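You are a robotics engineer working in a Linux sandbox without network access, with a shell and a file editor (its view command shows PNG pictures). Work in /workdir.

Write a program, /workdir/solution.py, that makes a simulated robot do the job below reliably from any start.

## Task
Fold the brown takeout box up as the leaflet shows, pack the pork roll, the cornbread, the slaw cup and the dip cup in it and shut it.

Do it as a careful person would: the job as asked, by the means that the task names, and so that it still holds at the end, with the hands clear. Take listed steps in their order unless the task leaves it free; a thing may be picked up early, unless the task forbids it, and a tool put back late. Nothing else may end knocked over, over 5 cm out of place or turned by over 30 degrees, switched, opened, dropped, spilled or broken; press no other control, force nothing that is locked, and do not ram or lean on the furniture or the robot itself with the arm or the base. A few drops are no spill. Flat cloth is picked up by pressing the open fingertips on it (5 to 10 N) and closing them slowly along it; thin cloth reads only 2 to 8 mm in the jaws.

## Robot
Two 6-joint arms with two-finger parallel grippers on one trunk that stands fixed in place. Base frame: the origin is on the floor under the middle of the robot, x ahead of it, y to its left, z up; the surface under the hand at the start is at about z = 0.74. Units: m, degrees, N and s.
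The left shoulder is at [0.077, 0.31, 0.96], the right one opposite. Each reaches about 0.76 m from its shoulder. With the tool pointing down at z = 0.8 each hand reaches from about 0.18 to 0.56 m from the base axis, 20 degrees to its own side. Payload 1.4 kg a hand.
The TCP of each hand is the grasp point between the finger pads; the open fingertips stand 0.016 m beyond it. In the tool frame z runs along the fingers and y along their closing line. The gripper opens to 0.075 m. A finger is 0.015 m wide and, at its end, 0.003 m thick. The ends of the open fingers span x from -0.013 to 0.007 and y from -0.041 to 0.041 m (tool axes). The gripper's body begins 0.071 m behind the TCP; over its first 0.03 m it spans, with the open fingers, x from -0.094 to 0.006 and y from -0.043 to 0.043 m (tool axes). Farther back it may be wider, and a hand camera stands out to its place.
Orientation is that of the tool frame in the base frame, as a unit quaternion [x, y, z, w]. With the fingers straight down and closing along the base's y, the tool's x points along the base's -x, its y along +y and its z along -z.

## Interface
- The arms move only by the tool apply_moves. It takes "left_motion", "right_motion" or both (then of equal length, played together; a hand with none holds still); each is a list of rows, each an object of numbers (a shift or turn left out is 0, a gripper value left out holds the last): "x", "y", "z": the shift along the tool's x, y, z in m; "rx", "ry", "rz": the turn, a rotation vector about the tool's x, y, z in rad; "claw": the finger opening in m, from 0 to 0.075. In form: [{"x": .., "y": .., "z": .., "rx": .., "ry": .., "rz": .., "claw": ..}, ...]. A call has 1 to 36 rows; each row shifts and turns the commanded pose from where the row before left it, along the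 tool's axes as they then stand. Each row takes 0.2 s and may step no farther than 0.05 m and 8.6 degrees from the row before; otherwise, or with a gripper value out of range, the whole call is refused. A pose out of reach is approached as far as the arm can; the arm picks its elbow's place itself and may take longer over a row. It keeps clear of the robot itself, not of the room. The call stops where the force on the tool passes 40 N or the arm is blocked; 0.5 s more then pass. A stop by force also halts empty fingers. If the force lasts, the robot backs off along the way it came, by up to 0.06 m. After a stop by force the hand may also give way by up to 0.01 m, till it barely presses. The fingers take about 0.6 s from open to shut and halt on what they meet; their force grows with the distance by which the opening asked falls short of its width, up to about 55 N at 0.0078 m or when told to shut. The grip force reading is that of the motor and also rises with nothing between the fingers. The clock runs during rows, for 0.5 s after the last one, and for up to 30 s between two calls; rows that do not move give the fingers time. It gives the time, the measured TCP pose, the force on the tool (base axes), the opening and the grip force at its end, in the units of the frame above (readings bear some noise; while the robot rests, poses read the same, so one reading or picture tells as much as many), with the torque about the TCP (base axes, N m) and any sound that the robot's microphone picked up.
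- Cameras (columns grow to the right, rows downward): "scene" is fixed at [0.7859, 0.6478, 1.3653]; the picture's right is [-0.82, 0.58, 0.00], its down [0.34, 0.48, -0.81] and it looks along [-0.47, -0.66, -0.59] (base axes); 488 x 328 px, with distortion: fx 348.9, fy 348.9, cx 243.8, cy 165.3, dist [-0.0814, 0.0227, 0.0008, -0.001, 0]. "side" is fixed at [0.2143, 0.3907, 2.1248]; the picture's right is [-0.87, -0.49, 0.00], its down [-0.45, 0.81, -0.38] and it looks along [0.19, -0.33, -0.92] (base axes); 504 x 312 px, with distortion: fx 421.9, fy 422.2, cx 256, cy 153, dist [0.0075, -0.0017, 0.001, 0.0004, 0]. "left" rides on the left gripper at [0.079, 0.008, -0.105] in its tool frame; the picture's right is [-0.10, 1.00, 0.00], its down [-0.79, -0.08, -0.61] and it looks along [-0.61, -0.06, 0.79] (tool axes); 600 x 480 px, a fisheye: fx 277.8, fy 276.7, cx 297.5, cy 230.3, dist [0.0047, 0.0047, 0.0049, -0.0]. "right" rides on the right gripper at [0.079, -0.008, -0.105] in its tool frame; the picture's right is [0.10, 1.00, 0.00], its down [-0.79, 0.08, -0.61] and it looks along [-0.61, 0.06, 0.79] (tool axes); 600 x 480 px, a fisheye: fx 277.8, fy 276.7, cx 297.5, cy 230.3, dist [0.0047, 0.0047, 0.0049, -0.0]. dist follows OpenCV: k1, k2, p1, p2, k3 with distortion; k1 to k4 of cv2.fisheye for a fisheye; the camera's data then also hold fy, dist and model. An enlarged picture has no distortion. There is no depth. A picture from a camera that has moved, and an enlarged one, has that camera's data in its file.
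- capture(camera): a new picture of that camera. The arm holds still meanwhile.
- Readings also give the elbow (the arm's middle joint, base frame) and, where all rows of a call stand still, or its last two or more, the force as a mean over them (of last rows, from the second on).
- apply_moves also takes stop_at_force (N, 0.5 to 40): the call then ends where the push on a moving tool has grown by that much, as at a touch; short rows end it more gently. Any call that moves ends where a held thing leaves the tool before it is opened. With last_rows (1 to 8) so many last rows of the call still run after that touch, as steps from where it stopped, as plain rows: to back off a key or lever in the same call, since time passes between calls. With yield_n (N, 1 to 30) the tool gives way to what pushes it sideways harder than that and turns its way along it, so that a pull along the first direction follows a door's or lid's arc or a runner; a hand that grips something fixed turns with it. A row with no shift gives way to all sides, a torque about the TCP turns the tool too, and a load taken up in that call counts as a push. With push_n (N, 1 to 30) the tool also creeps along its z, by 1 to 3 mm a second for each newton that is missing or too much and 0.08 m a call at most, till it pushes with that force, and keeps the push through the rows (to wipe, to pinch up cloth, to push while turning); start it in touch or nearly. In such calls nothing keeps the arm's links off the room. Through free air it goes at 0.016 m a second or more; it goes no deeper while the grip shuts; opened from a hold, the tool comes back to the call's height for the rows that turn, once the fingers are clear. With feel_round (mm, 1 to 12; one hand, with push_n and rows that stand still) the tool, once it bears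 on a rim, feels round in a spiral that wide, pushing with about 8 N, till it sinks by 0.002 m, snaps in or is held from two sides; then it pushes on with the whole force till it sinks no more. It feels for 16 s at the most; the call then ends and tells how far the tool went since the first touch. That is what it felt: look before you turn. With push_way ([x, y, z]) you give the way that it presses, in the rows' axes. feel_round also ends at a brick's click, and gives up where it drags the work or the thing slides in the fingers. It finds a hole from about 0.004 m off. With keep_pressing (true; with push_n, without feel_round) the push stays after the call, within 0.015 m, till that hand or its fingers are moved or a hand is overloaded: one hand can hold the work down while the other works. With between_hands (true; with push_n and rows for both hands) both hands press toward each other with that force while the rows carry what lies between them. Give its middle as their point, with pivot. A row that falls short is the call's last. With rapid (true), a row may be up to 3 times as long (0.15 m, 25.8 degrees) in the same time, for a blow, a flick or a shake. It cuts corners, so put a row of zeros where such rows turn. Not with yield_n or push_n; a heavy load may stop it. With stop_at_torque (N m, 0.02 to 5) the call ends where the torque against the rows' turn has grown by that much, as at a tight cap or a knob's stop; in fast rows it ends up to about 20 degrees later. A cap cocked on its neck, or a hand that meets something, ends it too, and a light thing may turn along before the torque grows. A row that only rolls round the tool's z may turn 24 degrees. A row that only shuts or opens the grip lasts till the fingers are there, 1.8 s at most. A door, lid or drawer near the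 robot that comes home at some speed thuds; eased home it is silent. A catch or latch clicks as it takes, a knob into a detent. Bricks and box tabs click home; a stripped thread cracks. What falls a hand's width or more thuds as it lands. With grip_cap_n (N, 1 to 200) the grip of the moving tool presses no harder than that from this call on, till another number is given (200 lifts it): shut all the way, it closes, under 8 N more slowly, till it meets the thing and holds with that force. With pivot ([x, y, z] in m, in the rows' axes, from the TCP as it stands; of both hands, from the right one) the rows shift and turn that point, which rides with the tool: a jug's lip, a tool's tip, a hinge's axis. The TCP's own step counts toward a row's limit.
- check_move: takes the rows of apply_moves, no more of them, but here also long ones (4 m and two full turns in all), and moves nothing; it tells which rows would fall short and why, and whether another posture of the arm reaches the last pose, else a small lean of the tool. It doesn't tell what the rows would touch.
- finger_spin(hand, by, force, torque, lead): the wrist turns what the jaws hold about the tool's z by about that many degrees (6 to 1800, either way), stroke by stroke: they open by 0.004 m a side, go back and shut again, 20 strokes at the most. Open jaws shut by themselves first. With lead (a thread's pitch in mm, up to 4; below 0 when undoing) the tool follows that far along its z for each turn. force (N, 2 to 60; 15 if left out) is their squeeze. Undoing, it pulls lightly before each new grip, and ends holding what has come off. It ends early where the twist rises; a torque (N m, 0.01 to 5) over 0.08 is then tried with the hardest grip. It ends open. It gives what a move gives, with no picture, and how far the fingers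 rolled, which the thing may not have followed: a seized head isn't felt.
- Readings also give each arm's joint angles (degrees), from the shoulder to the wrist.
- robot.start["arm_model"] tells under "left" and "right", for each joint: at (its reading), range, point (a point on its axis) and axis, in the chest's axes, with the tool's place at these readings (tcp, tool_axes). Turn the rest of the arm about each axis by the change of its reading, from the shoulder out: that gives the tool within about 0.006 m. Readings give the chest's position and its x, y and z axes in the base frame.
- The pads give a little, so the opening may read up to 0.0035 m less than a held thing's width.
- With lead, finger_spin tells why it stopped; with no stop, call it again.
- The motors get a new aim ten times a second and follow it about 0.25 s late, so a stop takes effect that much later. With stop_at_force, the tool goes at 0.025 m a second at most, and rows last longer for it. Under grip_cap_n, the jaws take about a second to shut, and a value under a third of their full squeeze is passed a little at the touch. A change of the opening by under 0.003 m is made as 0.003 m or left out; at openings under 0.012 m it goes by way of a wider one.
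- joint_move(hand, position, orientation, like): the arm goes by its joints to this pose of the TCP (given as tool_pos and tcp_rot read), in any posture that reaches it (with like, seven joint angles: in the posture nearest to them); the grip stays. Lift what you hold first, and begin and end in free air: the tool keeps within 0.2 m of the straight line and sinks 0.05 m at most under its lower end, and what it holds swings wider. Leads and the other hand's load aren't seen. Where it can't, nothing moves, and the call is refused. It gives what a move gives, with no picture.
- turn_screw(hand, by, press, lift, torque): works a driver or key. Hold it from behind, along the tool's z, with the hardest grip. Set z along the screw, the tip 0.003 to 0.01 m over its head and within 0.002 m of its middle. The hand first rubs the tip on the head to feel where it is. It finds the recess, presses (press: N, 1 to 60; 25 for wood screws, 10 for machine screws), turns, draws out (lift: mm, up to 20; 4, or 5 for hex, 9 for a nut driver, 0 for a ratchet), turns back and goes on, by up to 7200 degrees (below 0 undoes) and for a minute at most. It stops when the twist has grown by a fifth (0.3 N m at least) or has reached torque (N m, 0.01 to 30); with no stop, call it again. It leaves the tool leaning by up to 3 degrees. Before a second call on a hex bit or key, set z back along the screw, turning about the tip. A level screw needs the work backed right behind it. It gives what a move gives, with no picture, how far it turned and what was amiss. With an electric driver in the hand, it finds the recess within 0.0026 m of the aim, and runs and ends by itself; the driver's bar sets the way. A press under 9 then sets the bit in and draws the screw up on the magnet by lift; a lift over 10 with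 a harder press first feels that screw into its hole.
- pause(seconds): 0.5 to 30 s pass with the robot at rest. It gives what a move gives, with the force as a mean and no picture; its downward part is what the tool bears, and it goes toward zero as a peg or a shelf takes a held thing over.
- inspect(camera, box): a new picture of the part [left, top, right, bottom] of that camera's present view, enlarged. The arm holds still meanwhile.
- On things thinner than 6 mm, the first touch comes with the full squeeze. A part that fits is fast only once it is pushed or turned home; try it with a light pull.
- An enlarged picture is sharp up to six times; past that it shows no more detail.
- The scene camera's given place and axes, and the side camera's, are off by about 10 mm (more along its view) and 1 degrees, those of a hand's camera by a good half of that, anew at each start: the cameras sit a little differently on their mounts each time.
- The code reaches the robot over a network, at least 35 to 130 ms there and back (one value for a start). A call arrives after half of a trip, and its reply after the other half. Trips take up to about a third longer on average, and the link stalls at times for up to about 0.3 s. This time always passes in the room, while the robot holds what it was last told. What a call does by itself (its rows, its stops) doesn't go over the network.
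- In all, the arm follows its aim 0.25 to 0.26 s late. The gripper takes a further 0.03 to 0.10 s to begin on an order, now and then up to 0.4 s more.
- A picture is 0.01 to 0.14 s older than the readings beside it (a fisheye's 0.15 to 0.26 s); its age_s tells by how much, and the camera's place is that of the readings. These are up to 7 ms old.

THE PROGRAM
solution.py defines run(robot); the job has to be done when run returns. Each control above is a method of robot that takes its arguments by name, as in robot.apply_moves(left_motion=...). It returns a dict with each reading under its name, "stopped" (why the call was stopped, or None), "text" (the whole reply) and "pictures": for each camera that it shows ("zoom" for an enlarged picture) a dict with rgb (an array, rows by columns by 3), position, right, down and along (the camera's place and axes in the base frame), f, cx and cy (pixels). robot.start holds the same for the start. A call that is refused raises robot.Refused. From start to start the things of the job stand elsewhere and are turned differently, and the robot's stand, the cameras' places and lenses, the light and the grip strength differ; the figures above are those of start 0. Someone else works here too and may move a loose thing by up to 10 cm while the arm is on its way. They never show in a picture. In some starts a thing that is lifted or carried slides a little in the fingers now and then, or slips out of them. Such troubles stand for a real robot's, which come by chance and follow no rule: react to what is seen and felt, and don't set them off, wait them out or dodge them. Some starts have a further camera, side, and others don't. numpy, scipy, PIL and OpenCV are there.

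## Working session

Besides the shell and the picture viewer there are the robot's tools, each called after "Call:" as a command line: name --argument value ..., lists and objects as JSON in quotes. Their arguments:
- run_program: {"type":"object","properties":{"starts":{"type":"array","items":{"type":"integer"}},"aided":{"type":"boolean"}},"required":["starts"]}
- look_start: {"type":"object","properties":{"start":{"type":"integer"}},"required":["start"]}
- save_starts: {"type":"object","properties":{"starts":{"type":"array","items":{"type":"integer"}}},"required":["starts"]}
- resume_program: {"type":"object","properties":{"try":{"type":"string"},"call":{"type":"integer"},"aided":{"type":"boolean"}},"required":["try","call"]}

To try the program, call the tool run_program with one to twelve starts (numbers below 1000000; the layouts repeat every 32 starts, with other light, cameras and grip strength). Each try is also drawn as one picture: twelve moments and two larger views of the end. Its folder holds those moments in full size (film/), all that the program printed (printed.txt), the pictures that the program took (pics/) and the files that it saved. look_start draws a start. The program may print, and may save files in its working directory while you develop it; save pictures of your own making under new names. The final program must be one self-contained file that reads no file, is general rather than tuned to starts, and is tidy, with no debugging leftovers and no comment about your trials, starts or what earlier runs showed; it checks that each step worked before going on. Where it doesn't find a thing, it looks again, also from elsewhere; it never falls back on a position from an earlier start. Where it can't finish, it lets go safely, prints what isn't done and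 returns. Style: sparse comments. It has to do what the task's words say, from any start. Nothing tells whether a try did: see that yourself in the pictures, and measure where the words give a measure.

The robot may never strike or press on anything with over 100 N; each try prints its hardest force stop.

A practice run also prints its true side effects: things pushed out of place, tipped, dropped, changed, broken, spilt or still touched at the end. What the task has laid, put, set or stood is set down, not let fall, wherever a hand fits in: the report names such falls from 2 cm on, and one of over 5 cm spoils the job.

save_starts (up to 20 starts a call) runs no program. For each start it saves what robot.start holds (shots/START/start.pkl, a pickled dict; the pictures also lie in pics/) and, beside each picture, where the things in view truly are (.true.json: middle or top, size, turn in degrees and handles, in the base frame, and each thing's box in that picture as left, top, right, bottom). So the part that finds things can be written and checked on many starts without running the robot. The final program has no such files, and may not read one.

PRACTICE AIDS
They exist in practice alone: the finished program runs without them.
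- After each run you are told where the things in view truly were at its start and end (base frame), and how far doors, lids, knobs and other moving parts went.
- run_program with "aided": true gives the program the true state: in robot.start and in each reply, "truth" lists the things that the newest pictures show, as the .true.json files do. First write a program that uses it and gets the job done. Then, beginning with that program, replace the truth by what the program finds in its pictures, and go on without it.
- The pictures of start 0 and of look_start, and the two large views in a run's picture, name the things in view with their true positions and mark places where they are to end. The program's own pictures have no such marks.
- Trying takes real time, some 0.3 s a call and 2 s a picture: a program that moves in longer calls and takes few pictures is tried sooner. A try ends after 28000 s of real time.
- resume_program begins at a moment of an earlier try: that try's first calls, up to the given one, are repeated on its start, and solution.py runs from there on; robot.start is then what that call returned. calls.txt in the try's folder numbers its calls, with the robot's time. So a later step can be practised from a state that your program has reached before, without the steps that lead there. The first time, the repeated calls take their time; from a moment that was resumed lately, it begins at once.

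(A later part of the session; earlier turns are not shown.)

```bash
cd /workdir && wc -l src/* && cat src/h_job.py
```

```text
   163 src/a_core.py
   351 src/b_model.py
   347 src/c_see.py
   229 src/d_arm.py
   733 src/e_plan.py
   199 src/f_cell.py
   419 src/g_hands.py
   217 src/h_job.py
  2658 total


LID_STEPS = 'far wing', 'near wing', 'flap', 'back'
STAGES = WALLS + EARS, ('top',), ('pack',), LID_STEPS, ('shut',)
GOOD, TRIES, TROUBLES = 0.55, 6, 16


def alike(a, b):
    return (norm(a[..., :2] - b[:2]) < 0.035) & (np.abs(wrap(a[..., 2] - b[2])) < 10)


class Job(Hands):
    def __init__(self, robot):
        super().__init__(robot)
        self.tries, self.shunned = dict.fromkeys(STEPS, 0), {step: [] for step in STEPS}
        self.peak = dict.fromkeys(WALLS, 0)
        self.stage, self.troubles, self.clicks, self.locked = 0, 0, 0, False

    def done(self, step):
        angles = self.box.angles
        if step == 'pack':
            return not self.foods
        if step == 'shut':
            return angles['back'] > 80 and angles['back'] + angles['lid'] > 172
        if step == 'top':
            return self.locked and (self.clicks >= 2 or self.tries[step] >= 3)
        if step in WALLS:
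            self.peak[step] = max(self.peak[step], angles[step]) * (angles[step] > 65)
        return self.peak.get(step, angles[step]) >= STEPS[step].enough - 1.5 * max(0, self.tries[step] - 1)

    def left(self):
        now = [step for stage in STAGES[self.stage:self.stage + 1] for step in stage if not self.done(step)]
        return now + [step for stage in STAGES[self.stage + 1:] for step in stage]

    def merit(self, step, box, but=()):
        """How well the hands could do the step with the box there."""
        if step == 'pack':
            return 1.5 - site(step, box, box.pose[None], self.leaflet, self.table, [])[0][0]
        if step == 'shut':
            return plan_shut(self.arms, box, self.things(but, box)).merit
        nipping = 1
        if flat(box, step):
            nipping, box = plan_bite(self.arms, box, step, self.things(but, box)).merit + 0.15, box.bent({step: STEPS[step].nip + 4})
        return nipping if nipping < 0.3 else min(nipping, max([plan.merit for plan in self.pair_plans(box, step, but)[0]], default=-1))

    def in_the_way(self, slabs, room=ROOMY):
        return [name for name, food in self.foods.items() if slab_gap(*food.balls(), slabs) < room]

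    def sweeps_over(self, step, box, goal):
        return claim(step, goal) + [slab for share in (0.2, 0.4, 0.6, 0.8) for slab in between(box, goal, share).shape() if norm(goal.c - box.c) > 0.01]

    def suits(self, step, least):
        """Whether the step can be done with the box where it is."""
        gap = site(step, self.box, self.box.pose[None], self.leaflet, self.table, [])[1][0]
        shunned = any(alike(self.box.pose, pose) for pose in self.shunned[step])
        return gap > 0 and not shunned and not self.in_the_way(claim(step, self.box), 0.012) and self.merit(step, self.box) > least

    def choose(self, steps):
        """Where the box should stand for the first step, and all the room that it will need till it is packed."""
        step, best = steps[0], (-np.inf, 0)
        poses, boxes, costs = itinerary(steps, self.box, self.leaflet, self.table, list(self.foods.values()))
        cost = costs[0] + 3 * np.any([alike(poses, pose) for pose in self.shunned[step]], 0)
        for _ in range(8):
            k = np.argmin(cost)
            goal = self.box.moved(poses[k])
            best = max(best, (self.merit(step, goal, self.in_the_way(self.sweeps_over(step, self.box, goal))), k))
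            log('  try', step, poses[k] * [1000, 1000, 1], 'cost %.2f merit %.2f' % (cost[k], best[0]))  #D
            if best[0] > GOOD + 0.05:
                break
            cost[alike(poses, poses[k])] += 2
        if best[0] < 0.25:
            raise Failed(f'there is no place for the step "{step}"')
        k, last, claimed = best[1], self.box, []
        for step, box, cost in list(zip(steps, boxes, costs))[:steps.index('pack') + 1 if 'pack' in steps else 0]:
            k = np.argmin(cost) if claimed and cost[k] > cost.min() + MOVE else k
            claimed.append(self.sweeps_over(step, box.moved(last.pose), box.moved(poses[k])))
            last = box.moved(poses[k])
        return self.box.moved(poses[best[1]]), claimed

    def shelve(self, name, claimed):
        """Moves a food to a free place within easy reach: if possible, one that the box won't need later either."""
        for count in range(len(claimed), 0, -1):
            goals = shelves(self.foods[name], self.box.shape() + sum(claimed[:count], []), self.things([name]), self.table)
            if goals and plan_carry(self.arms, self.foods[name], goals, self.box, self.things([name])).arm:
                self.carry(name, goals)
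                return
        raise Failed(f'there is no room for the {name}')

    def move_box(self, goal):
        """Takes the box to the goal, or as far toward it as one hand can."""
        things = self.things(self.packed)
        for least, share in ((0.45, 1), (0.45, 0.6), (0.3, 1), (0.3, 0.6), (0.2, 0.35)):
            stop = between(self.box, goal, share)
            merit, arm, how = plan_haul(self.arms, [between(self.box, stop, k / 4) for k in range(5)], handles(self.box), things)
            log(' haul %.2f' % merit, arm and arm.name, share, self.box.pose * [1000, 1000, 1], goal.pose * [1000, 1000, 1])  #D
            if merit > least:
                self.haul(how)
                return self.look(spread=0.03)
            if not self.locked and norm(stop.c - self.box.c) > 0.01:
                stop.set(*stop.c[:2], self.box.yaw)
                merit, arm, how = plan_drag(self.arms, self.box, stop, self.table, things)
                log(' drag %.2f' % merit, arm and arm.name)  #D
                if merit > least:
                    self.drag(arm, *how, stop)
                    return self.look(spread=0.04)
        raise Failed('the hands can\'t move the box')

    def arrange(self, step):
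        """Clears foods away and moves the box till the step can be done."""
        for least in (GOOD, GOOD, 0.45, 0.45, 0.35, 0.3, 0.25):
            if self.suits(step, least):
                return
            goal, claimed = self.choose(self.left())
            for name in self.in_the_way(claimed[0]) if claimed else ():
                self.shelve(name, claimed)
            if norm(goal.c - self.box.c) < 0.006 and abs(wrap(goal.yaw - self.box.yaw)) < 2:
                return
            self.move_box(goal)

    def places(self, name):
        """Where the food goes in the box: the pork roll along the back, the rest in a row before it."""
        taken = {other: x for other, (x, *_) in self.packed.items()}
        if name == 'pork roll':
            spots = [(0, 0.053)]
        elif name == 'dip cup':
            spots = [((taken['cornbread'] + taken['slaw cup']) / 2, -0.034)]
        else:
            spots = [(x, -0.034) for x in (-0.057, 0.057) if x * taken.get('cornbread', 0) <= 0]
        return [Food(name, *self.box.w(x, y, 0)[:2], self.box.yaw, TABLE + CARD) for x, y in spots]

    def pack(self):
        for name in [name for name in Food.KINDS if name in self.foods]:
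            if plan_carry(self.arms, self.foods[name], self.places(name), self.box, self.things([name])).merit < 0.3:
                self.shelve(name, [[]])
            arm = self.carry(name, self.places(name))
            self.find_packed(name, [arm])

    def find_packed(self, name, hands=None):
        """Looks for the food in the box; tells whether it is there."""
        found = self.spot(name, self.shots(self.box.w(PANELS['base'][3]), hands), self.box.c, 0.1, TABLE + CARD)
        if found and (np.abs(self.box.b(found.c)[:2]) < 0.075).all():
            self.packed[name] = *self.box.b(found.c)[:2], found.yaw - self.box.yaw
            del self.foods[name]
            log('   packed', name, vec(*self.packed[name]) * [1000, 1000, 1])  #D
        elif hands:
            raise Failed(f'the {name} is not to be seen in the box')
        return name in self.packed

    def do(self, step):
        if step in PANELS and flat(self.box, step):
            self.lift(step)
        if step == 'top':
            self.clicks += self.lock_front()
            self.locked = self.box.angles['front'] > 80
        else:
            {'pack': self.pack, 'back': self.lift_lid, 'shut': self.shut}.get(step, lambda: self.fold(step))()

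    def free_hands(self):
        """Takes the load off both hands and draws them back from whatever they touch."""
        for arm in self.arms:
            arm.bias, arm.burden = np.zeros(6), ZERO
            arm.take_stock()
        for arm in sorted(self.arms, key=lambda a: -a.pos[2]):
            if arm.pos[2] < TABLE + 0.06 or room(arm, arm.q, self.box, self.things(), (), arm.width) < 0.025:
                try:
                    withdraw(arm, min(WIDE, arm.width + 0.02) if arm.width > 0.0015 else None, 4)
                except Failed:
                    continue

    def recover(self, step):
        """Finds out how the box and the foods stand after some trouble."""
        self.free_hands()
        if step == 'top':
            self.see_front(0.04)
        else:
            self.look(lineage(step)[::-1] if step in EARS else {'shut': ['back', 'lid'], 'pack': []}.get(step, [step]), 0.04)
        shots = self.foods and self.shots(np.concatenate([food.c + hor(vec(0, 90, 180, 270)) * 0.1 for food in self.foods.values()]))
        for name, food in list(self.foods.items()):
            found = self.spot(name, shots, food.c, 0.015)
            if found:
                self.foods[name] = found
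            elif not (self.locked and self.find_packed(name)):
                self.find_foods([name], food.c, 0.16)

    def attempt(self, step):
        self.focus = vec(0, 0.2 if step in LID_STEPS else 0, 0.02)
        if self.tries[step] >= TRIES or self.troubles >= TROUBLES:
            raise Failed(f'the step "{step}" does not succeed')
        if self.tries[step] >= 2:
            self.shunned[step].append(self.box.pose)
        try:
            self.arrange(step)
            self.tries[step] += 1
            self.do(step)
        except Failed as reason:
            print(f'Trouble at the step "{step}": {reason}')
            self.troubles += 1
            self.recover(step)

    def work(self):
        while self.stage < len(STAGES):
            step = next((step for step in STAGES[self.stage] if not self.done(step)), None)
            if step:
                checkpoint(self, step)  #D
                self.attempt(step)
            else:
                self.stage += 1


def run(robot):
    job = Job(robot)
    try:
        job.survey()
        job.work()
    except (Failed, robot.Refused) as reason:
        print(f'Stopped: {reason}. Not done: {", ".join(job.left())}.')
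        job.free_hands()
```

```bash
cd /workdir && cat x_nip4.txt && cat dbg/dbg.py && cat build.py
```

```text
RESUME = {647: '/workdir/runs/088_start17/ck_489.pkl'}
TRIES = 3
TROUBLES = 3
def EXTRA(job):
    global VARY
    if RESUME:
        job.tries['top'] = 0
        job.attempt('top')
        checkpoint(job, 'top')
        return
    k = int(abs(job.box.c[0] * 7000 + job.box.c[1] * 3000)) % 2
    for rnd in range(2):
        for name in ('far', 'near wing', 'top', 'far wing', 'near', 'flap'):
            if TAP.t > 240: return
            if job.box.angles[name] > 13: continue
            O, M = job.box.bent({name: 0}).hinge(name)
            if min(job.table.inside(O + M[:, 0] * 0.071), job.table.inside(O - M[:, 0] * 0.03)) < 0: continue
            merit, arm, bite = plan_bite(job.arms, job.box, name, job.things())
            if merit < 0.25: continue
            k += 1; v = 'HI'[k % 2]
            def VARY(down, inward, edge):
                log('  down %.0f' % down)
                return inward, edge + 3.5 * (v == 'I')
            log(' nip %.2f' % merit, name, arm.name, 'level %.1f' % (k % 2), 'top', bite.top, bite.stance[:, 2], bite.stance[:, 0], v)
            before = job.box.angles[name]
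            try:
                job.nip(arm, bite)
            except Failed as e:
                log('FAILED', e); job.free_hands()
            job.box.angles[name] = max(job.box.angles[name], 10)
            job.look([name], hands=[arm])
            if name in TAP.now: job.box.angles[name] = TAP.now[name]
            log('RES', v, name, '%.0f %.0f' % (before, job.box.angles[name]))


import pickle, time, sys, traceback, resource
np.set_printoptions(suppress=True, linewidth=220, precision=1)
LOG = None
TAP = None
def log(*a):
    global LOG
    LOG = LOG or open('log.txt', 'w')
    print(re.sub(r' +', ' ', ' '.join(str(x) for x in a)).replace('[ ', '['), file=LOG, flush=True)
LONG = {'back wall': 'back', 'right back ear': 'near back ear', 'right side': 'near', 'left back ear': 'far back ear', 'lid': 'lid', 'left side': 'far', 'right lid wing': 'near wing', 'front wall': 'front',
        'left lid wing': 'far wing', 'right front ear': 'near front ear', 'wall top': 'top', 'inner wall': 'inner', 'left front ear': 'far front ear', 'lid flap': 'flap'}
def abbr(n): return ''.join(w[0] for w in n.split()) if ' ' in n else n
class Tap:
    def __init__(s, robot, n=0):
        s.r, s.start, s.Refused, s.n, s.t = robot, robot.start, robot.Refused, n, 0
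        s.now, s.known, s.off, s.last = {}, {}, None, robot.start
        s.take(robot.start, True)
        for p in s.start.get('pictures', {}).values(): p['call'] = 0
    def take(s, r, moved):
        if moved: s.now = {}
        for t in r.get('truth') or []:
            if t['name'] == 'brown takeout box': s.now['box'] = (*t['centre'][:2], t['yaw'], t['tilt'])
            elif 'now' in t: s.now[LONG[t['name'][18:]]] = t['now']
            elif t['name'] in Food.KINDS: s.now[t['name']] = (*t['centre'], t['yaw'], t['tilt'])
        s.known.update(s.now)
    def __getattr__(s, name):
        def call(**kw):
            try: r = getattr(s.r, name)(**kw)
            except s.Refused as e:
                log('REFUSED', name, e); raise
            s.n += 1; s.last = r; s.t = r.get('t', s.t)
            s.take(r, name not in ('capture', 'inspect'))
            for p in (r.get('pictures') or {}).values(): p['call'] = s.n
            if name not in ('capture', 'inspect'):
                x = ' | '.join(l for l in r['text'].split('\n') if not l.startswith(('t:', 'left_', 'right_', 'left joints', 'right joints', 'chest', 'stops so far', 'truth')))[:330]
                if r.get('stopped') or 'heard' in x or 'out of reach' in x or name == 'joint_move': log('  !!', s.n, name, x)
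            return r
        return call
def tstr(name=None):
    o = TAP.now; b = o.get('box')
    out = f"<{b[0]*1000:.0f} {b[1]*1000:.0f} {b[2] % 360:.0f}{' t%d' % b[3] if b[3] else ''}> " if b else ''
    keys = [k for k in NAMES if k in o and (k in name if isinstance(name, (list, tuple)) else k == name if name else abs(o[k]) > 1.6)]
    return out + ' '.join(f'{abbr(k)}={o[k]:.0f}' for k in keys)
def fstr(name):
    f = TAP.now.get(name)
    return '<%.0f %.0f %.0f %.0f t%.0f>' % (f[0] * 1000, f[1] * 1000, f[2] * 1000, f[3], f[4]) if f else '<?>'
def say(arm, t, tip, slid):
    names = CHAIN if t.name == 'inner' else ['back', 'lid'] if t.name == 'lid' else ['back', 'lid', 'flap'] if isinstance(t, Cage) else [t.name]
    rel = {'near': ['near front ear'], 'far': ['far front ear']}.get(t.name, [t.name.split()[0]] if 'ear' in t.name.split() else ['back', 'lid'] if 'wing' in t.name else [])
    log('    ', TAP.n, abbr(t.name), ' '.join('%.0f' % t.box.angles[n] for n in names), 'err', np.round((arm.pos - tip) @ t.box.R * 1000).astype(int), 'pin', np.round((slid @ t.box.R * 1000)[:2]).astype(int), tstr(list(names) + rel))
def st(tag, p, a):
    c, Q = a.pose(a.q); w = a.width; s = np.sign(Q[:, 1] @ p.M[:, 0]); d = Q[:, 1] * s * (w / 2 + 0.001)
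    O = p.box.bent({p.name: 0}).hinge(p.name)[0]; c = c + Q[:, 0] * p.corner
    f = lambda v: '(%.1f %.1f)' % tuple(((v - O) @ p.M * 1000)[::2])
    log('    ', TAP.n, tag, 'A', f(c - d), 'B', f(c + d), 'phi %.1f' % np.degrees(np.arcsin(unit(d)[2])), 'w %.1f' % (w * 1e3), 'sq', a.squeeze, tstr(CHAIN if p.name == 'top' else p.name))
class Pk(pickle.Pickler):
    def persistent_id(s, o):
        if isinstance(o, type) and globals().get(o.__name__) is o and o.__module__ == Box.__module__: return o.__name__
        if o is TAP and o is not None: return 'TAP'
class Un(pickle.Unpickler):
    def persistent_load(s, k): return globals()[k]
NOTES = None
def note(kind, **data):
    global NOTES
    NOTES = NOTES or open('notes.pkl', 'wb')
    if 'shots' in data: data['shots'] = [(*s.args, {k: v for k, v in s.lens.items() if k != 'rgb'}) for s in data['shots']]
    Pk(NOTES).dump(dict(data, kind=kind, call=TAP.n, truth=dict(TAP.now), known=dict(TAP.known), off=TAP.off)); NOTES.flush()
OVERRIDE = True
def true_pose():
    b = TAP.now.get('box')
    return None if b is None or TAP.off is None else vec(*b[:3]) + TAP.off
def judge(cell, seen):
    box, p = cell.box, true_pose()
    if p is None:
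        log('  LOOK', TAP.n, seen, box.pose * [1000, 1000, 1], ' '.join('%s=%.0f' % (abbr(k), v) for k, v in box.angles.items() if v)); return seen
    e = box.pose - p; e[2] = wrap(e[2])
    bad = norm(e[:2]) > 0.008 or abs(e[2]) > 2.5 or not seen
    wrong = [k for k in NAMES if k in TAP.now and abs(TAP.now[k] - box.angles[k]) > 8 and not (k in ('top', 'inner') and box.angles['front'] > 60)]
    log('  LOOK', TAP.n, seen, 'err', e * [1000, 1000, 1], ' '.join('%s=%.0f/%s' % (abbr(k), v, '%.0f' % TAP.now[k] if k in TAP.now else '?') for k, v in box.angles.items() if v or abs(TAP.now.get(k, 0)) > 2), 'WRONG' * bool(bad or wrong), wrong or '')
    if OVERRIDE:
        if bad: box.set(*p)
        box.angles.update({k: TAP.now[k] for k in wrong})
        return True
    return seen
def judge_food(cell, name, found, near, spread, floor):
    f = TAP.now.get(name)
    if TAP.off is None and 'box' in TAP.known:
        TAP.off = cell.box.pose - TAP.known['box'][:3]; TAP.off[2] = wrap(TAP.off[2]); log('  off', TAP.off * [1000, 1000, 1])
    if f is None:
        log('  FOOD', TAP.n, name, found and found.pose * [1000, 1000, 1], found and '%.2f %.0f' % found.fit); return found
    true = Food(name, *(vec(*f[:2]) + TAP.off[:2]), f[3], floor)
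    there = (np.abs(true.c - near)[:2] < spread).all()
    e = None
    if found:
        e = found.pose - true.pose; per = true.turns()[1]; e[2] = 0 if true.round else (e[2] + per / 2) % per - per / 2
    bad = there != bool(found) and (not found or norm(e[:2]) > 0.015) or found and (norm(e[:2]) > 0.015 or abs(e[2]) > 10)
    log('  FOOD', TAP.n, name, 'err', None if e is None else e * [1000, 1000, 1], found and '%.2f %.0f' % found.fit, 'WRONG' * bool(bad), '' if there else 'not there')
    return (true if there else None) if bad and OVERRIDE else found
class Halt(Exception): pass
HALT = lambda job, step: False
def checkpoint(job, step):
    log('== %s (try %d) call %d t %.0f cpu %.0f' % (step, job.tries[step] + 1, TAP.n, TAP.t, time.process_time()), job.box.pose * [1000, 1000, 1])
    with open('ck_%d.pkl' % TAP.n, 'wb') as f:
        pics = job.lenses; job.lenses = {k: dict(p, rgb=np.broadcast_to(np.uint8(0), p['rgb'].shape).shape) for k, p in pics.items()}
        Pk(f).dump((job, TAP.n, TAP.off, TAP.known, RANDOM.bit_generator.state)); job.lenses = pics
    if HALT(job, step): raise Halt()
def load_job(path):
    job, TAP.n, TAP.off, TAP.known, RANDOM.bit_generator.state = Un(open(path, 'rb')).load()
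    job.__dict__.setdefault('peak', dict.fromkeys(WALLS, 85))
    job.lenses = {k: dict(p, rgb=np.zeros(p['rgb'], np.uint8)) for k, p in job.lenses.items()}
    return job
RESUME = None
VARY = lambda down, inward, edge: (inward, edge)
EXTRA = None
_print = print
def print(*a, **k):
    if 'file' not in k: log('PRINT', *a)
    _print(*a, **k)
def run(robot):
    global TAP
    TAP = Tap(robot)
    global RESUME
    if isinstance(RESUME, dict): RESUME = next((p for t, p in RESUME.items() if abs(t - robot.start['t']) < 1.01), None)
    job = load_job(RESUME) if RESUME else Job(TAP)
    try:
        try:
            if not RESUME: job.survey()
            EXTRA(job) if EXTRA else job.work()
        except (Failed, robot.Refused) as reason:
            print(f'Stopped: {reason}. Not done: {", ".join(job.left())}.')
            job.free_hands()
    except Halt: pass
    except Exception: log(traceback.format_exc())
    log('END call', TAP.n, 't', TAP.t, 'cpu %.0f' % time.process_time(), 'mem', resource.getrusage(0).ru_maxrss // 1024, ' '.join('%s=%.0f' % (abbr(k), TAP.known[k]) for k in NAMES if k in TAP.known))
#!/usr/bin/env python3
# build.py dev [tail text from stdin] | final
import sys, glob, re
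src = ''.join(open(f).read() for f in sorted(glob.glob('/workdir/src/?_*.py')))
def dev(tail=''): return src + open('/workdir/dbg/dbg.py').read() + tail
def final(): return ''.join(l for l in src.splitlines(True) if not l.rstrip().endswith('#D'))
if __name__ == '__main__':
    text = final() if sys.argv[1] == 'final' else dev(' '.join(sys.argv[2:]).replace('\\n', '\n') + '\n')
    compile(text, 'solution.py', 'exec')
    open('/workdir/solution.py', 'w').write(text); print(len(text.splitlines()), 'lines')
```

```bash
cd /workdir && cat src/g_hands.py
```

```text
class Pin:
    """Shut fingers that hold the card down and meet the other hand's push."""

    def __init__(self, arm, tip, R, load):
        arm.path([Point(tip - UP * 0.002, R, rows=2), Point(tip, R, -UP * 4), Point(tip, R, -UP * load)], step=0.02)
        log('   pin', arm.name, (arm.pos - tip) * 1000)  #D
        arm.check(0.015)
        self.arm, self.load, self.anchor, self.counter = arm, load, arm.pos, ZERO

    @property
    def slid(self):
        return (self.arm.pos - self.anchor) * [1, 1, 0]

    def against(self, way):
        self.counter = capped(self.counter - self.slid * 40, 1.5)
        return [Point(*self.arm.goal, capped(self.counter - point.force * [1, 1, 0], 0.45 * self.load) - UP * self.load) for point in way]

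    def lift(self):
        tip, R = self.arm.goal[0] + self.slid, self.arm.goal[1]
        self.arm.path([Point(tip, R, -UP * 3), Point(tip + UP * 0.008, R), Point(tip - R[:, 2] * 0.04, R)], step=0.02)


def braced(arm, pin, way, **options):
    """Moves one hand while the other meets its push; tells how far the held card has slid."""
    play({arm: way} | ({pin.arm: pin.against(way)} if pin else {}), step=0.02, **options)
    if pin and norm(pin.slid) > 0.025:
        raise Failed('the card has slid away')
    return pin.slid if pin else ZERO


def pose_of(touch, R):
    return touch.tips(touch.turn @ R), touch.turn @ R


def withdraw(arm, claw=None, rows=0):
    tip, R = arm.goal
    arm.path([Point(tip, R, claw=claw, rows=rows)] * bool(rows) + [Point(tip - R[:, 2] * 0.05, R)], grip_cap_n=200)


SQUEEZE = {'pork roll': 4.5, 'cornbread': 4, 'slaw cup': 6, 'dip cup': 6}
WEIGHT = {'pork roll': 2, 'cornbread': 0.6, 'slaw cup': 0.8, 'dip cup': 0.5}


class Hands(Cell):
    """The things that the hands can do."""

    def pair_plans(self, box, name, but=()):
        sweeps, spots, load = pair_job(box, name)
        spots = [spot for spot in spots if self.table.inside(spot) > 0.02]
        arms = self.arms[::-1] if name in ('near', 'top') + FRONT_EARS else self.arms
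        things = [(middle, R, half - 0.005 * (name == 'back')) for middle, R, half in self.things(but, box)]
        return plan_pair(arms, sweeps, spots, load, things), load

    def enter(self, option, way=None):
        """Brings the hand to just before its first touch."""
        arm, first = option.arm, option.sweep.touches[0]
        tip, R = pose_of(first, option.R)
        self.travel(arm, option.entry, R, first.width, way)
        self.glance(arm)
        arm.go(tip + first.away * 0.012)
        arm.settle()
        arm.check(0.008)

    def pair(self, name):
        """Holds the card down with one hand and brings the other to the panel."""
        plans, load = self.pair_plans(self.box, name)
        for merit, option, spot, grip in [plan for plan in plans[:6] if plan.merit > 0.15]:
            arm, first = option.arm, option.sweep.touches[0]
            q = arm.other.joints(spot, grip)
            pinning = cloud(arm.other, q, [q, loaded(arm.other.name, q, -UP * load)])
            try:
                self.make_way(arm, pinning)
                ways = self.way_to(arm.other, spot - grip[:, 2] * 0.04, grip), self.way_to(arm, option.entry, first.turn @ option.R, first.width, pinning)
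            except Failed:
                log('   no way')  #D
                continue
            log(' pair %.2f' % merit, name, arm.name, 'z', option.R[:, 2] @ self.box.R, 'x', option.R[:, 0] @ self.box.R, 'pin', self.box.b(spot)[:2] * 1000, grip[:, 2] @ self.box.R)  #D
            self.travel(arm.other, None, None, way=ways[0])
            arm.other.go(spot + UP * 0.006)
            arm.other.settle()
            pin = Pin(arm.other, spot, grip, load)
            self.enter(option, ways[1])
            return arm, pin, option
        raise Failed(f'the hands can\'t get at the {name} panel together')

    def part(self, arm, pin):
        self.watch([arm])
        pin.lift()

    def stroke(self, arm, pin, R, touches):
        """Follows the touches, and pushes harder where the panel lags; tells the poses that it went through."""
        poses, first = [pose_of(touch, R) for touch in touches], touches[0]
        slid = drift = found = ZERO
        if first.thrust:
            tip, axes = poses[0]
            slid = braced(arm, pin, [Point(tip - first.away * 0.004, axes, rows=3), Point(tip, axes, -first.away * first.thrust, rows=3)])
            found = first.away * np.clip((arm.pos - slid - tip) @ first.away, -0.008, 0.008)
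            say(arm, first, tip + slid, slid)  #D
        extra = 0.0
        for (tip, axes), touch in zip(poses[1:], touches[1:]):
            for _ in range(4 if touch is touches[-1] else touch.rounds):
                force = touch.force - touch.away * extra
                point = Point(tip + slid + found + drift, axes, force * arm.bearable(tip, axes, force), claw=touch.width, rows=2)
                slid = braced(arm, pin, [point], grip_cap_n=30)
                say(arm, touch, tip + slid + found, slid)  #D
                error = tip + slid + found - arm.pos
                lag = -error @ touch.away
                drift, extra = np.clip(drift + 0.7 * error, -0.025, 0.025), np.clip(extra + 200 * lag, 0, 6)
                if lag > (0.015 if touch.name in ('lid',) + EARS else 0.03):
                    raise Failed(f'the {touch.name} panel is stuck')
                if -0.008 < lag < 0.0025:
                    break
        return [Point(tip + slid + found, axes) for tip, axes in poses]

    def crease(self, arm, pin, touch, R):
        """Bears on a folded wall till it has sunk far enough to stay upright afterwards."""
        hinge, M = self.box.bent({touch.name: 0}).hinge(touch.name)

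        def polar():
            out, along, up = (arm.pos - hinge) @ M
            return 0.044 - np.hypot(out, up), np.degrees(np.arctan2(up, out)), along

        along, sunk, pull, first = polar()[2], 0.0, 0.0, None
        for step in range(11):
            short, _, now = polar()
            pull += 80 * short
            axes = M @ ry(-137 - sunk)
            force = axes[:, 2] * norm(touch.force) * min(1, 0.35 * (step + 1))
            force = force * arm.bearable(arm.pos, R, force) + axes[:, 0] * np.clip(pull + 200 * short, -4, 5)
            braced(arm, pin, [Point(arm.pos + M[:, 1] * (along - now), R, force, rows=3)])
            first = first or polar()[1]
            sunk = max(0, polar()[1] - first)
            log('   crease short %.1f a %.1f sunk %.1f' % (polar()[0] * 1000, polar()[1], sunk), force @ axes, tstr(touch.name))  #D
            if sunk > 15.5:
                break

    def fold(self, name):
        arm, pin, option = self.pair(name)
        touches = [touch for touch in option.sweep.touches if norm(touch.force) < 8]
        way = self.stroke(arm, pin, option.R, touches)
        if len(touches) < len(option.sweep.touches):
            self.crease(arm, pin, option.sweep.touches[-1], option.R)
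        else:
            self.robot.pause(seconds=2)
        log('   held', tstr())  #D
        braced(arm, pin, [point for point, touch in zip(way, touches) if touch.box.angles[name] > STEPS[name].rest - 28][::-1])
        turned = outcome(name, self.box)
        self.box.angles.update(turned)
        tip, R = arm.goal
        braced(arm, pin, [Point(tip - R[:, 2] * 0.05, R)])
        self.part(arm, pin)
        self.look(list(turned))

    def straighten(self, wall):
        """Stands a wall right up, so that its ear lies low enough for the inner wall to pass over it."""
        merit, _, option = plan_haul(self.arms, [self.box.bent({wall: a}) for a in (self.box.angles[wall], 90, 98)], [wall], self.things())
        if merit > 0.3:
            self.haul(option)
            self.box.angles[wall] = 87
            self.look([wall])

    def lock_front(self):
        """Rolls the inner wall over, squeezes it against the front wall and pushes its tabs into their slots."""
        for wall in [wall for wall in WALLS if self.box.angles[wall] < 86]:
            self.straighten(wall)
        checkpoint(self, 'top')  #D
        arm, pin, option = self.pair('top')
        sweep, R, before = option.sweep, option.R, arm.clicks
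        tip = self.stroke(arm, pin, R, sweep.touches)[-1].tip + sweep.clamp.tips(R) - sweep.touches[-1].tips(R)
        widths = 0.027, 0.021, 0.015, 0.009, 0.0
        for pushes in ((18, 15), (18, 8)), ((24, 22), (22, 12), (16, 5)), ((24, 17), (20, 9)):
            for width in widths:
                braced(arm, pin, [Point(tip, R, claw=width, rows=3)], grip_cap_n=40)
                log('   clamp', arm.width * 1000, arm.squeeze, (arm.pos - tip) @ self.box.R * 1000, tstr(CHAIN))  #D
            if not 0.005 < arm.width < 0.016:
                break
            for force, cap in pushes:
                arm.path([Point(arm.pos, R, -UP * force * arm.bearable(tip, R, -UP * force), claw=0, rows=8)], grip_cap_n=cap)
                log('   push', force, cap, '%.2f' % arm.bearable(tip, R, -UP * force), arm.width * 1000, arm.squeeze, (arm.pos - tip) @ self.box.R * 1000, arm.clicks, tstr())  #D
            tip = np.r_[arm.pos[:2], tip[2]]
            arm.path([Point(arm.pos, R, -UP * 2, rows=2)])
            if arm.clicks >= before + 2:
                break
            arm.path([Point(arm.pos, R, claw=0.015, rows=3), Point(tip, R, rows=2)], grip_cap_n=200)
            widths = 0.0,
        self.box.angles.update(LOCKED)
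        arm.path([Point(arm.pos, R, claw=0.045, rows=5), Point(tip + UP * 0.06, R)], grip_cap_n=200)
        self.part(arm, pin)
        self.see_front()
        return arm.clicks - before

    def see_front(self, spread=0.0):
        """Looks at the front wall and its inner wall, whose two creases can't be told apart."""
        angles = self.box.angles
        bend = angles['top'] + angles['inner']
        angles.update(top=min(bend, 30), inner=max(0, bend - 30))
        self.look(['front', 'inner' if bend > 30 or angles['front'] > 20 else 'top'], spread)
        bend = angles['top'] + angles['inner']
        angles.update(LOCKED if angles['front'] > 80 else {'top': min(bend, 20 + bend / 5), 'inner': max(0, 0.8 * bend - 20)})

    def land(self, arm, bite, roll, share):
        high = bite.point(roll, WIDE, 0.02 + bite.length * sind(bite.box.angles[bite.name]))
        self.clear_for(arm, bite.moments())
        self.travel(arm, *high[:2], WIDE)
        self.glance(arm)
        arm.path([bite.point(roll, WIDE, 0.007)])
        arm.settle()
        arm.path([bite.point(roll, WIDE, -0.001, rows=2), bite.point(roll, WIDE, 0, 9, 0, share, rows=2)])
        arm.check(0.012)

    def let_go(self, arm, bite, roll):
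        bite.foot = bite.foot + 0.7 * bite.slip(arm, roll)
        way = bite.point(roll, arm.width, 0, 8), bite.point(roll, WIDE, 0, 5, claw=WIDE, rows=3), bite.point(roll * 0.7, WIDE, 0.008), bite.point(0, WIDE, 0.07)
        arm.path(way, grip_cap_n=200)

    def nip(self, arm, bite):
        """Takes the panel between its edge and the crease and rolls it up. The hand bears inward to spare the inner finger's hold."""
        angle = bite.box.angles[bite.name]
        roll, share, reach = min(2, angle / 8 * (angle > 7) - 2), 0.2 * (angle < 7), bite.length * cosd(angle)
        self.land(arm, bite, roll, 2 * share)
        st('press', bite, arm)  #D
        arm.path([bite.point(roll, reach + bite.behind - 0.001, 0, 12, 1, share, claw=reach + 0.002, rows=5)], grip_cap_n=5)
        st('close', bite, arm)  #D
        bite.foot = bite.foot + 0.7 * bite.slip(arm, roll)
        down = NIP * arm.bearable(*bite.point(bite.top / 3, arm.width)[:2], -UP * NIP)
        inward, edge = 0.3 * down, 0.62 * down + 1.5
        inward, edge = VARY(down, inward, edge)  #D
        arm.path([bite.point(roll, arm.width, 0, down, inward, share, rows=2), bite.point(roll, arm.width, 0, down, inward, share, claw=reach - 0.002, rows=2)],
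                 grip_cap_n=edge - inward / 2)
        st('load', bite, arm)  #D
        for k, roll in enumerate(np.linspace(5, bite.top, 7)):
            width, cap = arm.width, max(3, edge - roll / 15 - (inward * cosd(roll) + down * sind(roll)) / 2)
            arm.path([bite.point(roll, width - roll / 40000, 0, down, inward, 0, 0.2, claw=reach - 0.0055 + 0.0035 * (k % 2), rows=2)], grip_cap_n=cap)
            st('r%d' % roll, bite, arm)  #D
            if arm.width < width - 0.005:
                break
        self.let_go(arm, bite, roll)

    def lift(self, name):
        """Nips a flat panel till it stands high enough for a finger to get under it."""
        arms = self.arms
        for attempt in range(7):
            if raised(self.box, name) >= STEPS[name].nip * min(1, 1.3 - 0.07 * attempt):
                return
            merit, arm, bite = plan_bite(arms, self.box, name, self.things())
            if merit < 0.15:
                break
            log(' nip %.2f' % merit, name, arm.name, 'top', bite.top, bite.stance[:, 2], bite.stance[:, 0])  #D
            self.nip(arm, bite)
            self.box.angles[name], arms = max(self.box.angles[name], 10), [arm]
            self.look([name], hands=arms)
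        raise Failed(f'the {name} panel stays flat')

    def lift_lid(self):
        """Raises the lid by a wing, so that it stays off the table."""
        arm, pin, option = self.pair('back')
        way = [Point(*pose_of(touch, option.R), touch.box.hinge('lid')[1] @ vec(0.5, 0, 1), rows=2) for touch in option.sweep.touches]
        arm.go(way[0].tip)
        arm.grip(0, 8)
        log('   wing', arm.width * 1000, arm.squeeze)  #D
        for point in way[1:]:
            braced(arm, pin, [point])
            say(arm, option.sweep.touches[0], point.tip, pin.slid)  #D
        self.robot.pause(seconds=5)
        log('   held', tstr())  #D
        braced(arm, pin, [Point(*point[:2]) for point in way[-2:1:-1] or way[:1]])
        withdraw(arm, 0.03, 3)
        self.box.angles.update(back=18, lid=1)
        self.part(arm, pin)
        self.look(['back'])

    def shut(self):
        merit, arm, how = plan_shut(self.arms, self.box, self.things())
        if merit < 0.15:
            raise Failed('the hands can\'t get at the lid together')
        (press, tuck, stop), other = how, arm.other
        log(' shut %.2f' % merit, arm.name, press.R[:, 2] @ self.box.R, (tuck.sweep.touches[0].turn @ tuck.R)[:, 2] @ self.box.R, stop.R[:, 2] @ self.box.R)  #D
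        self.make_way(other, press.balls)
        self.enter(press)
        self.stroke(arm, None, press.R, press.sweep.touches)
        self.box.angles.update(back=90, lid=67)
        self.enter(tuck)
        first, caged, *touches = tuck.sweep.touches
        other.go(*pose_of(caged, tuck.R))
        other.settle(1)
        arm.path([Point(arm.pos + first.away * 0.015, press.R), Point(arm.pos + first.away * 0.02 - press.R[:, 2] * 0.03, press.R)])
        log('   caged', tstr())  #D
        self.box.angles.update(back=86, lid=71)
        foot = stop.sweep.touches[0]
        tip = foot.tips(stop.R) - foot.away * 0.001
        self.travel(arm, stop.entry, stop.R)
        for point, times in (tip + foot.away * 0.011 + UP * 0.004, 2), (tip + UP * 0.003, 1):
            arm.go(point)
            arm.settle(times)
        pin, drift = Pin(arm, tip, stop.R, 8), ZERO
        for touch in touches:
            tip, R = pose_of(touch, tuck.R)
            for _ in range(4):
                slid = braced(other, pin, [Point(tip + drift, R, touch.force, claw=touch.width, rows=2)])
                say(other, touch, tip, slid)  #D
                error = tip - other.pos
                drift = np.clip(drift + 0.7 * error, -0.025, 0.025)
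                if error @ touch.inward < 0.002 and abs(error @ touch.away) < 0.003:
                    break
        self.robot.pause(seconds=5)
        other.path([Point(other.pos + UP * z, R, rows=2) for z in (0.004, 0.012, 0.03, 0.06)])
        self.box.angles.update(back=89, lid=92, flap=86)
        self.part(other, pin)
        self.watch()
        self.robot.pause(seconds=8)
        self.look(['back', 'lid'])

    def drag(self, arm, spot, stance, goal):
        """Slides the flat card with the open fingers pressed on it."""
        R = self.box.R @ stance
        tip, end = (box.w(spot) + UP * lowest(R) for box in (self.box, goal))
        self.clear_for(arm, [(point, R, -UP * DRAG) for point in (tip, (tip + end) / 2, end)])
        self.travel(arm, tip + UP * 0.05, R, WIDE)
        self.glance(arm)
        arm.go(tip + UP * 0.006)
        arm.settle()
        arm.path([Point(tip - UP * 0.002, R, rows=2), Point(tip, R, -UP * DRAG, rows=2)])
        arm.check(0.015)
        start, end, pull = arm.pos, end + capped((end - tip) * 0.15, 0.012), unit(end - tip) * DRAG * 0.4
        arm.path([Point(tip, R, pull - UP * DRAG), Point(end, R, pull - UP * DRAG)], step=0.015)
        arm.path([Point(end, R, pull - UP * DRAG + capped((end - arm.pos) * [150, 150, 0], 2), rows=2)])
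        log('   left', (end - arm.pos) * 1000, tstr())  #D
        self.box.set(*(self.box.c + (arm.pos - start) * 0.87)[:2], self.box.yaw)
        tip = np.r_[arm.pos[:2], tip[2]]
        arm.path([Point(tip, R, -UP * DRAG, rows=2), Point(tip, R, -UP * 2), Point(tip + UP * 0.01, R), Point(tip + UP * 0.05, R)], step=0.02)

    def haul(self, option):
        """Pulls the box along by a wall."""
        arm, touches = option.arm, option.sweep.touches
        self.make_way(arm.other, option.balls)
        self.enter(option)
        arm.go(touches[0].P)
        arm.grip(0, 20)
        log('   wall', touches[0].name, arm.width * 1000, arm.squeeze, tstr())  #D
        if arm.width < 0.018:
            arm.path([Point(touch.P, touch.turn @ option.R, -UP * 0.5) for touch in touches[1:]], step=0.02, turn=5)
            arm.settle(3)
            self.box.set(*(touches[-1].box.c + arm.pos - touches[-1].P)[:2], touches[-1].box.yaw)
            log('   left', (arm.pos - touches[-1].P) * 1000, tstr())  #D
        arm.bias, arm.goal = np.zeros(6), (arm.pos, arm.goal[1])
        withdraw(arm, 0.025, 3)

    def hover(self, name, goals):
        """Brings the open hand over the food as its camera shows it; tells how to carry it from there."""
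        for _ in range(4):
            food = self.foods[name]
            merit, arm, how = plan_carry(self.arms, food, goals, self.box, self.things([name]))
            if not arm:
                break
            tip, R, goal, turn = how
            log(' carry %.2f' % merit, name, arm.name, tip * 1000, R[:, 2], goal.pose * [1000, 1000, 1], '%.0f' % turn)  #D
            self.clear_for(arm, [(at.w(tip) + UP * z, at.R @ R, ZERO) for at in stations(food, goal, turn)[::2] for z in (0, HIGH)])
            self.travel(arm, food.w(tip) + UP * 0.065, food.R @ R, food.wide)
            arm.go(food.w(tip) + UP * 0.045)
            arm.settle()
            found = self.spot(name, [self.shot(arm.name)], food.c, 0.03)
            if not found:
                self.find_foods([name], food.c, 0.14)
                continue
            period = food.turns()[1]
            change = 0 if food.round else (found.yaw - food.yaw + period / 2) % period - period / 2
            self.foods[name] = Food(name, *found.c[:2], food.yaw + change)
            log('   seen', (found.c - food.c) * 1000, '%.1f' % change)  #D
            if norm(found.c - food.c) < 0.008 and abs(change) < 8:
                return arm, tip, R, goal, turn - change
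        raise Failed(f'the hands can\'t get at the {name}')

    def set_down(self, arm, food, tip, R):
        """Lowers the held food onto that place and leaves it there."""
        end = food.w(tip)
        arm.go(end + UP * 0.006, food.R @ R, step=0.02)
        arm.settle(1)
        arm.go(end - UP * 0.003, step=0.005)
        log('   down', arm.width * 1000, (arm.pos - end) * 1000, fstr(food.name))  #D
        arm.burden = ZERO
        arm.path([Point(end, food.R @ R, claw=min(food.wide, max(food.loose, arm.width + 0.009)), rows=4)], grip_cap_n=200)
        arm.go(end + UP * HIGH, step=0.02)

    def carry(self, name, goals):
        """Takes the food to one of the goals; tells where it was set down."""
        arm, tip, R, goal, turn = self.hover(name, goals)
        food = self.foods[name]
        stops, goal = stations(food, goal, turn), Food(name, *goal.c[:2], food.yaw + turn, goal.floor)
        way = [Point(at.w(tip) + UP * z, at.R @ R) for at, z in zip(stops, heights(arm, stops, tip, R, self.box, self.things([name])))]
        arm.go(food.w(tip) + UP * 0.03, food.R @ R)
        arm.go(food.w(tip), step=0.015)
        arm.settle(1)
        arm.check(0.008)
        arm.path([Point(*arm.goal, claw=0, rows=4)], grip_cap_n=SQUEEZE[name])
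        width, arm.burden = arm.width, UP * WEIGHT[name]
        log('   shut', arm.width * 1000, arm.squeeze, (arm.pos - food.w(tip)) * 1000, fstr(name))  #D
        try:
            for leg in way[:1], way[1:]:
                if not max(0.6 * food.size[1], width - 0.008) < arm.width < food.size[1] + 0.012:
                    raise Failed(f'the {name} is not in the hand')
                arm.path(leg, slips=0)
                log('   leg', arm.width * 1000, arm.squeeze, (arm.pos - arm.goal[0]) * 1000, fstr(name))  #D
            arm.settle()
            if arm.width < width - 0.008:
                raise Failed(f'the {name} has slipped from the hand')
        except Failed:
            arm.take_stock()
            if arm.width > 0.6 * food.size[1]:
                arm.path(way[np.argmin([apart(arm.goal, point) for point in way])::-1])
                self.set_down(arm, food, tip, R)
            self.foods[name] = stops[np.argmin([apart(arm.goal, point) for point in way])]
            raise
        if goal.floor > TABLE:
            self.glance(arm)
        self.set_down(arm, goal, tip, R)
        self.foods[name] = goal
        return arm
```

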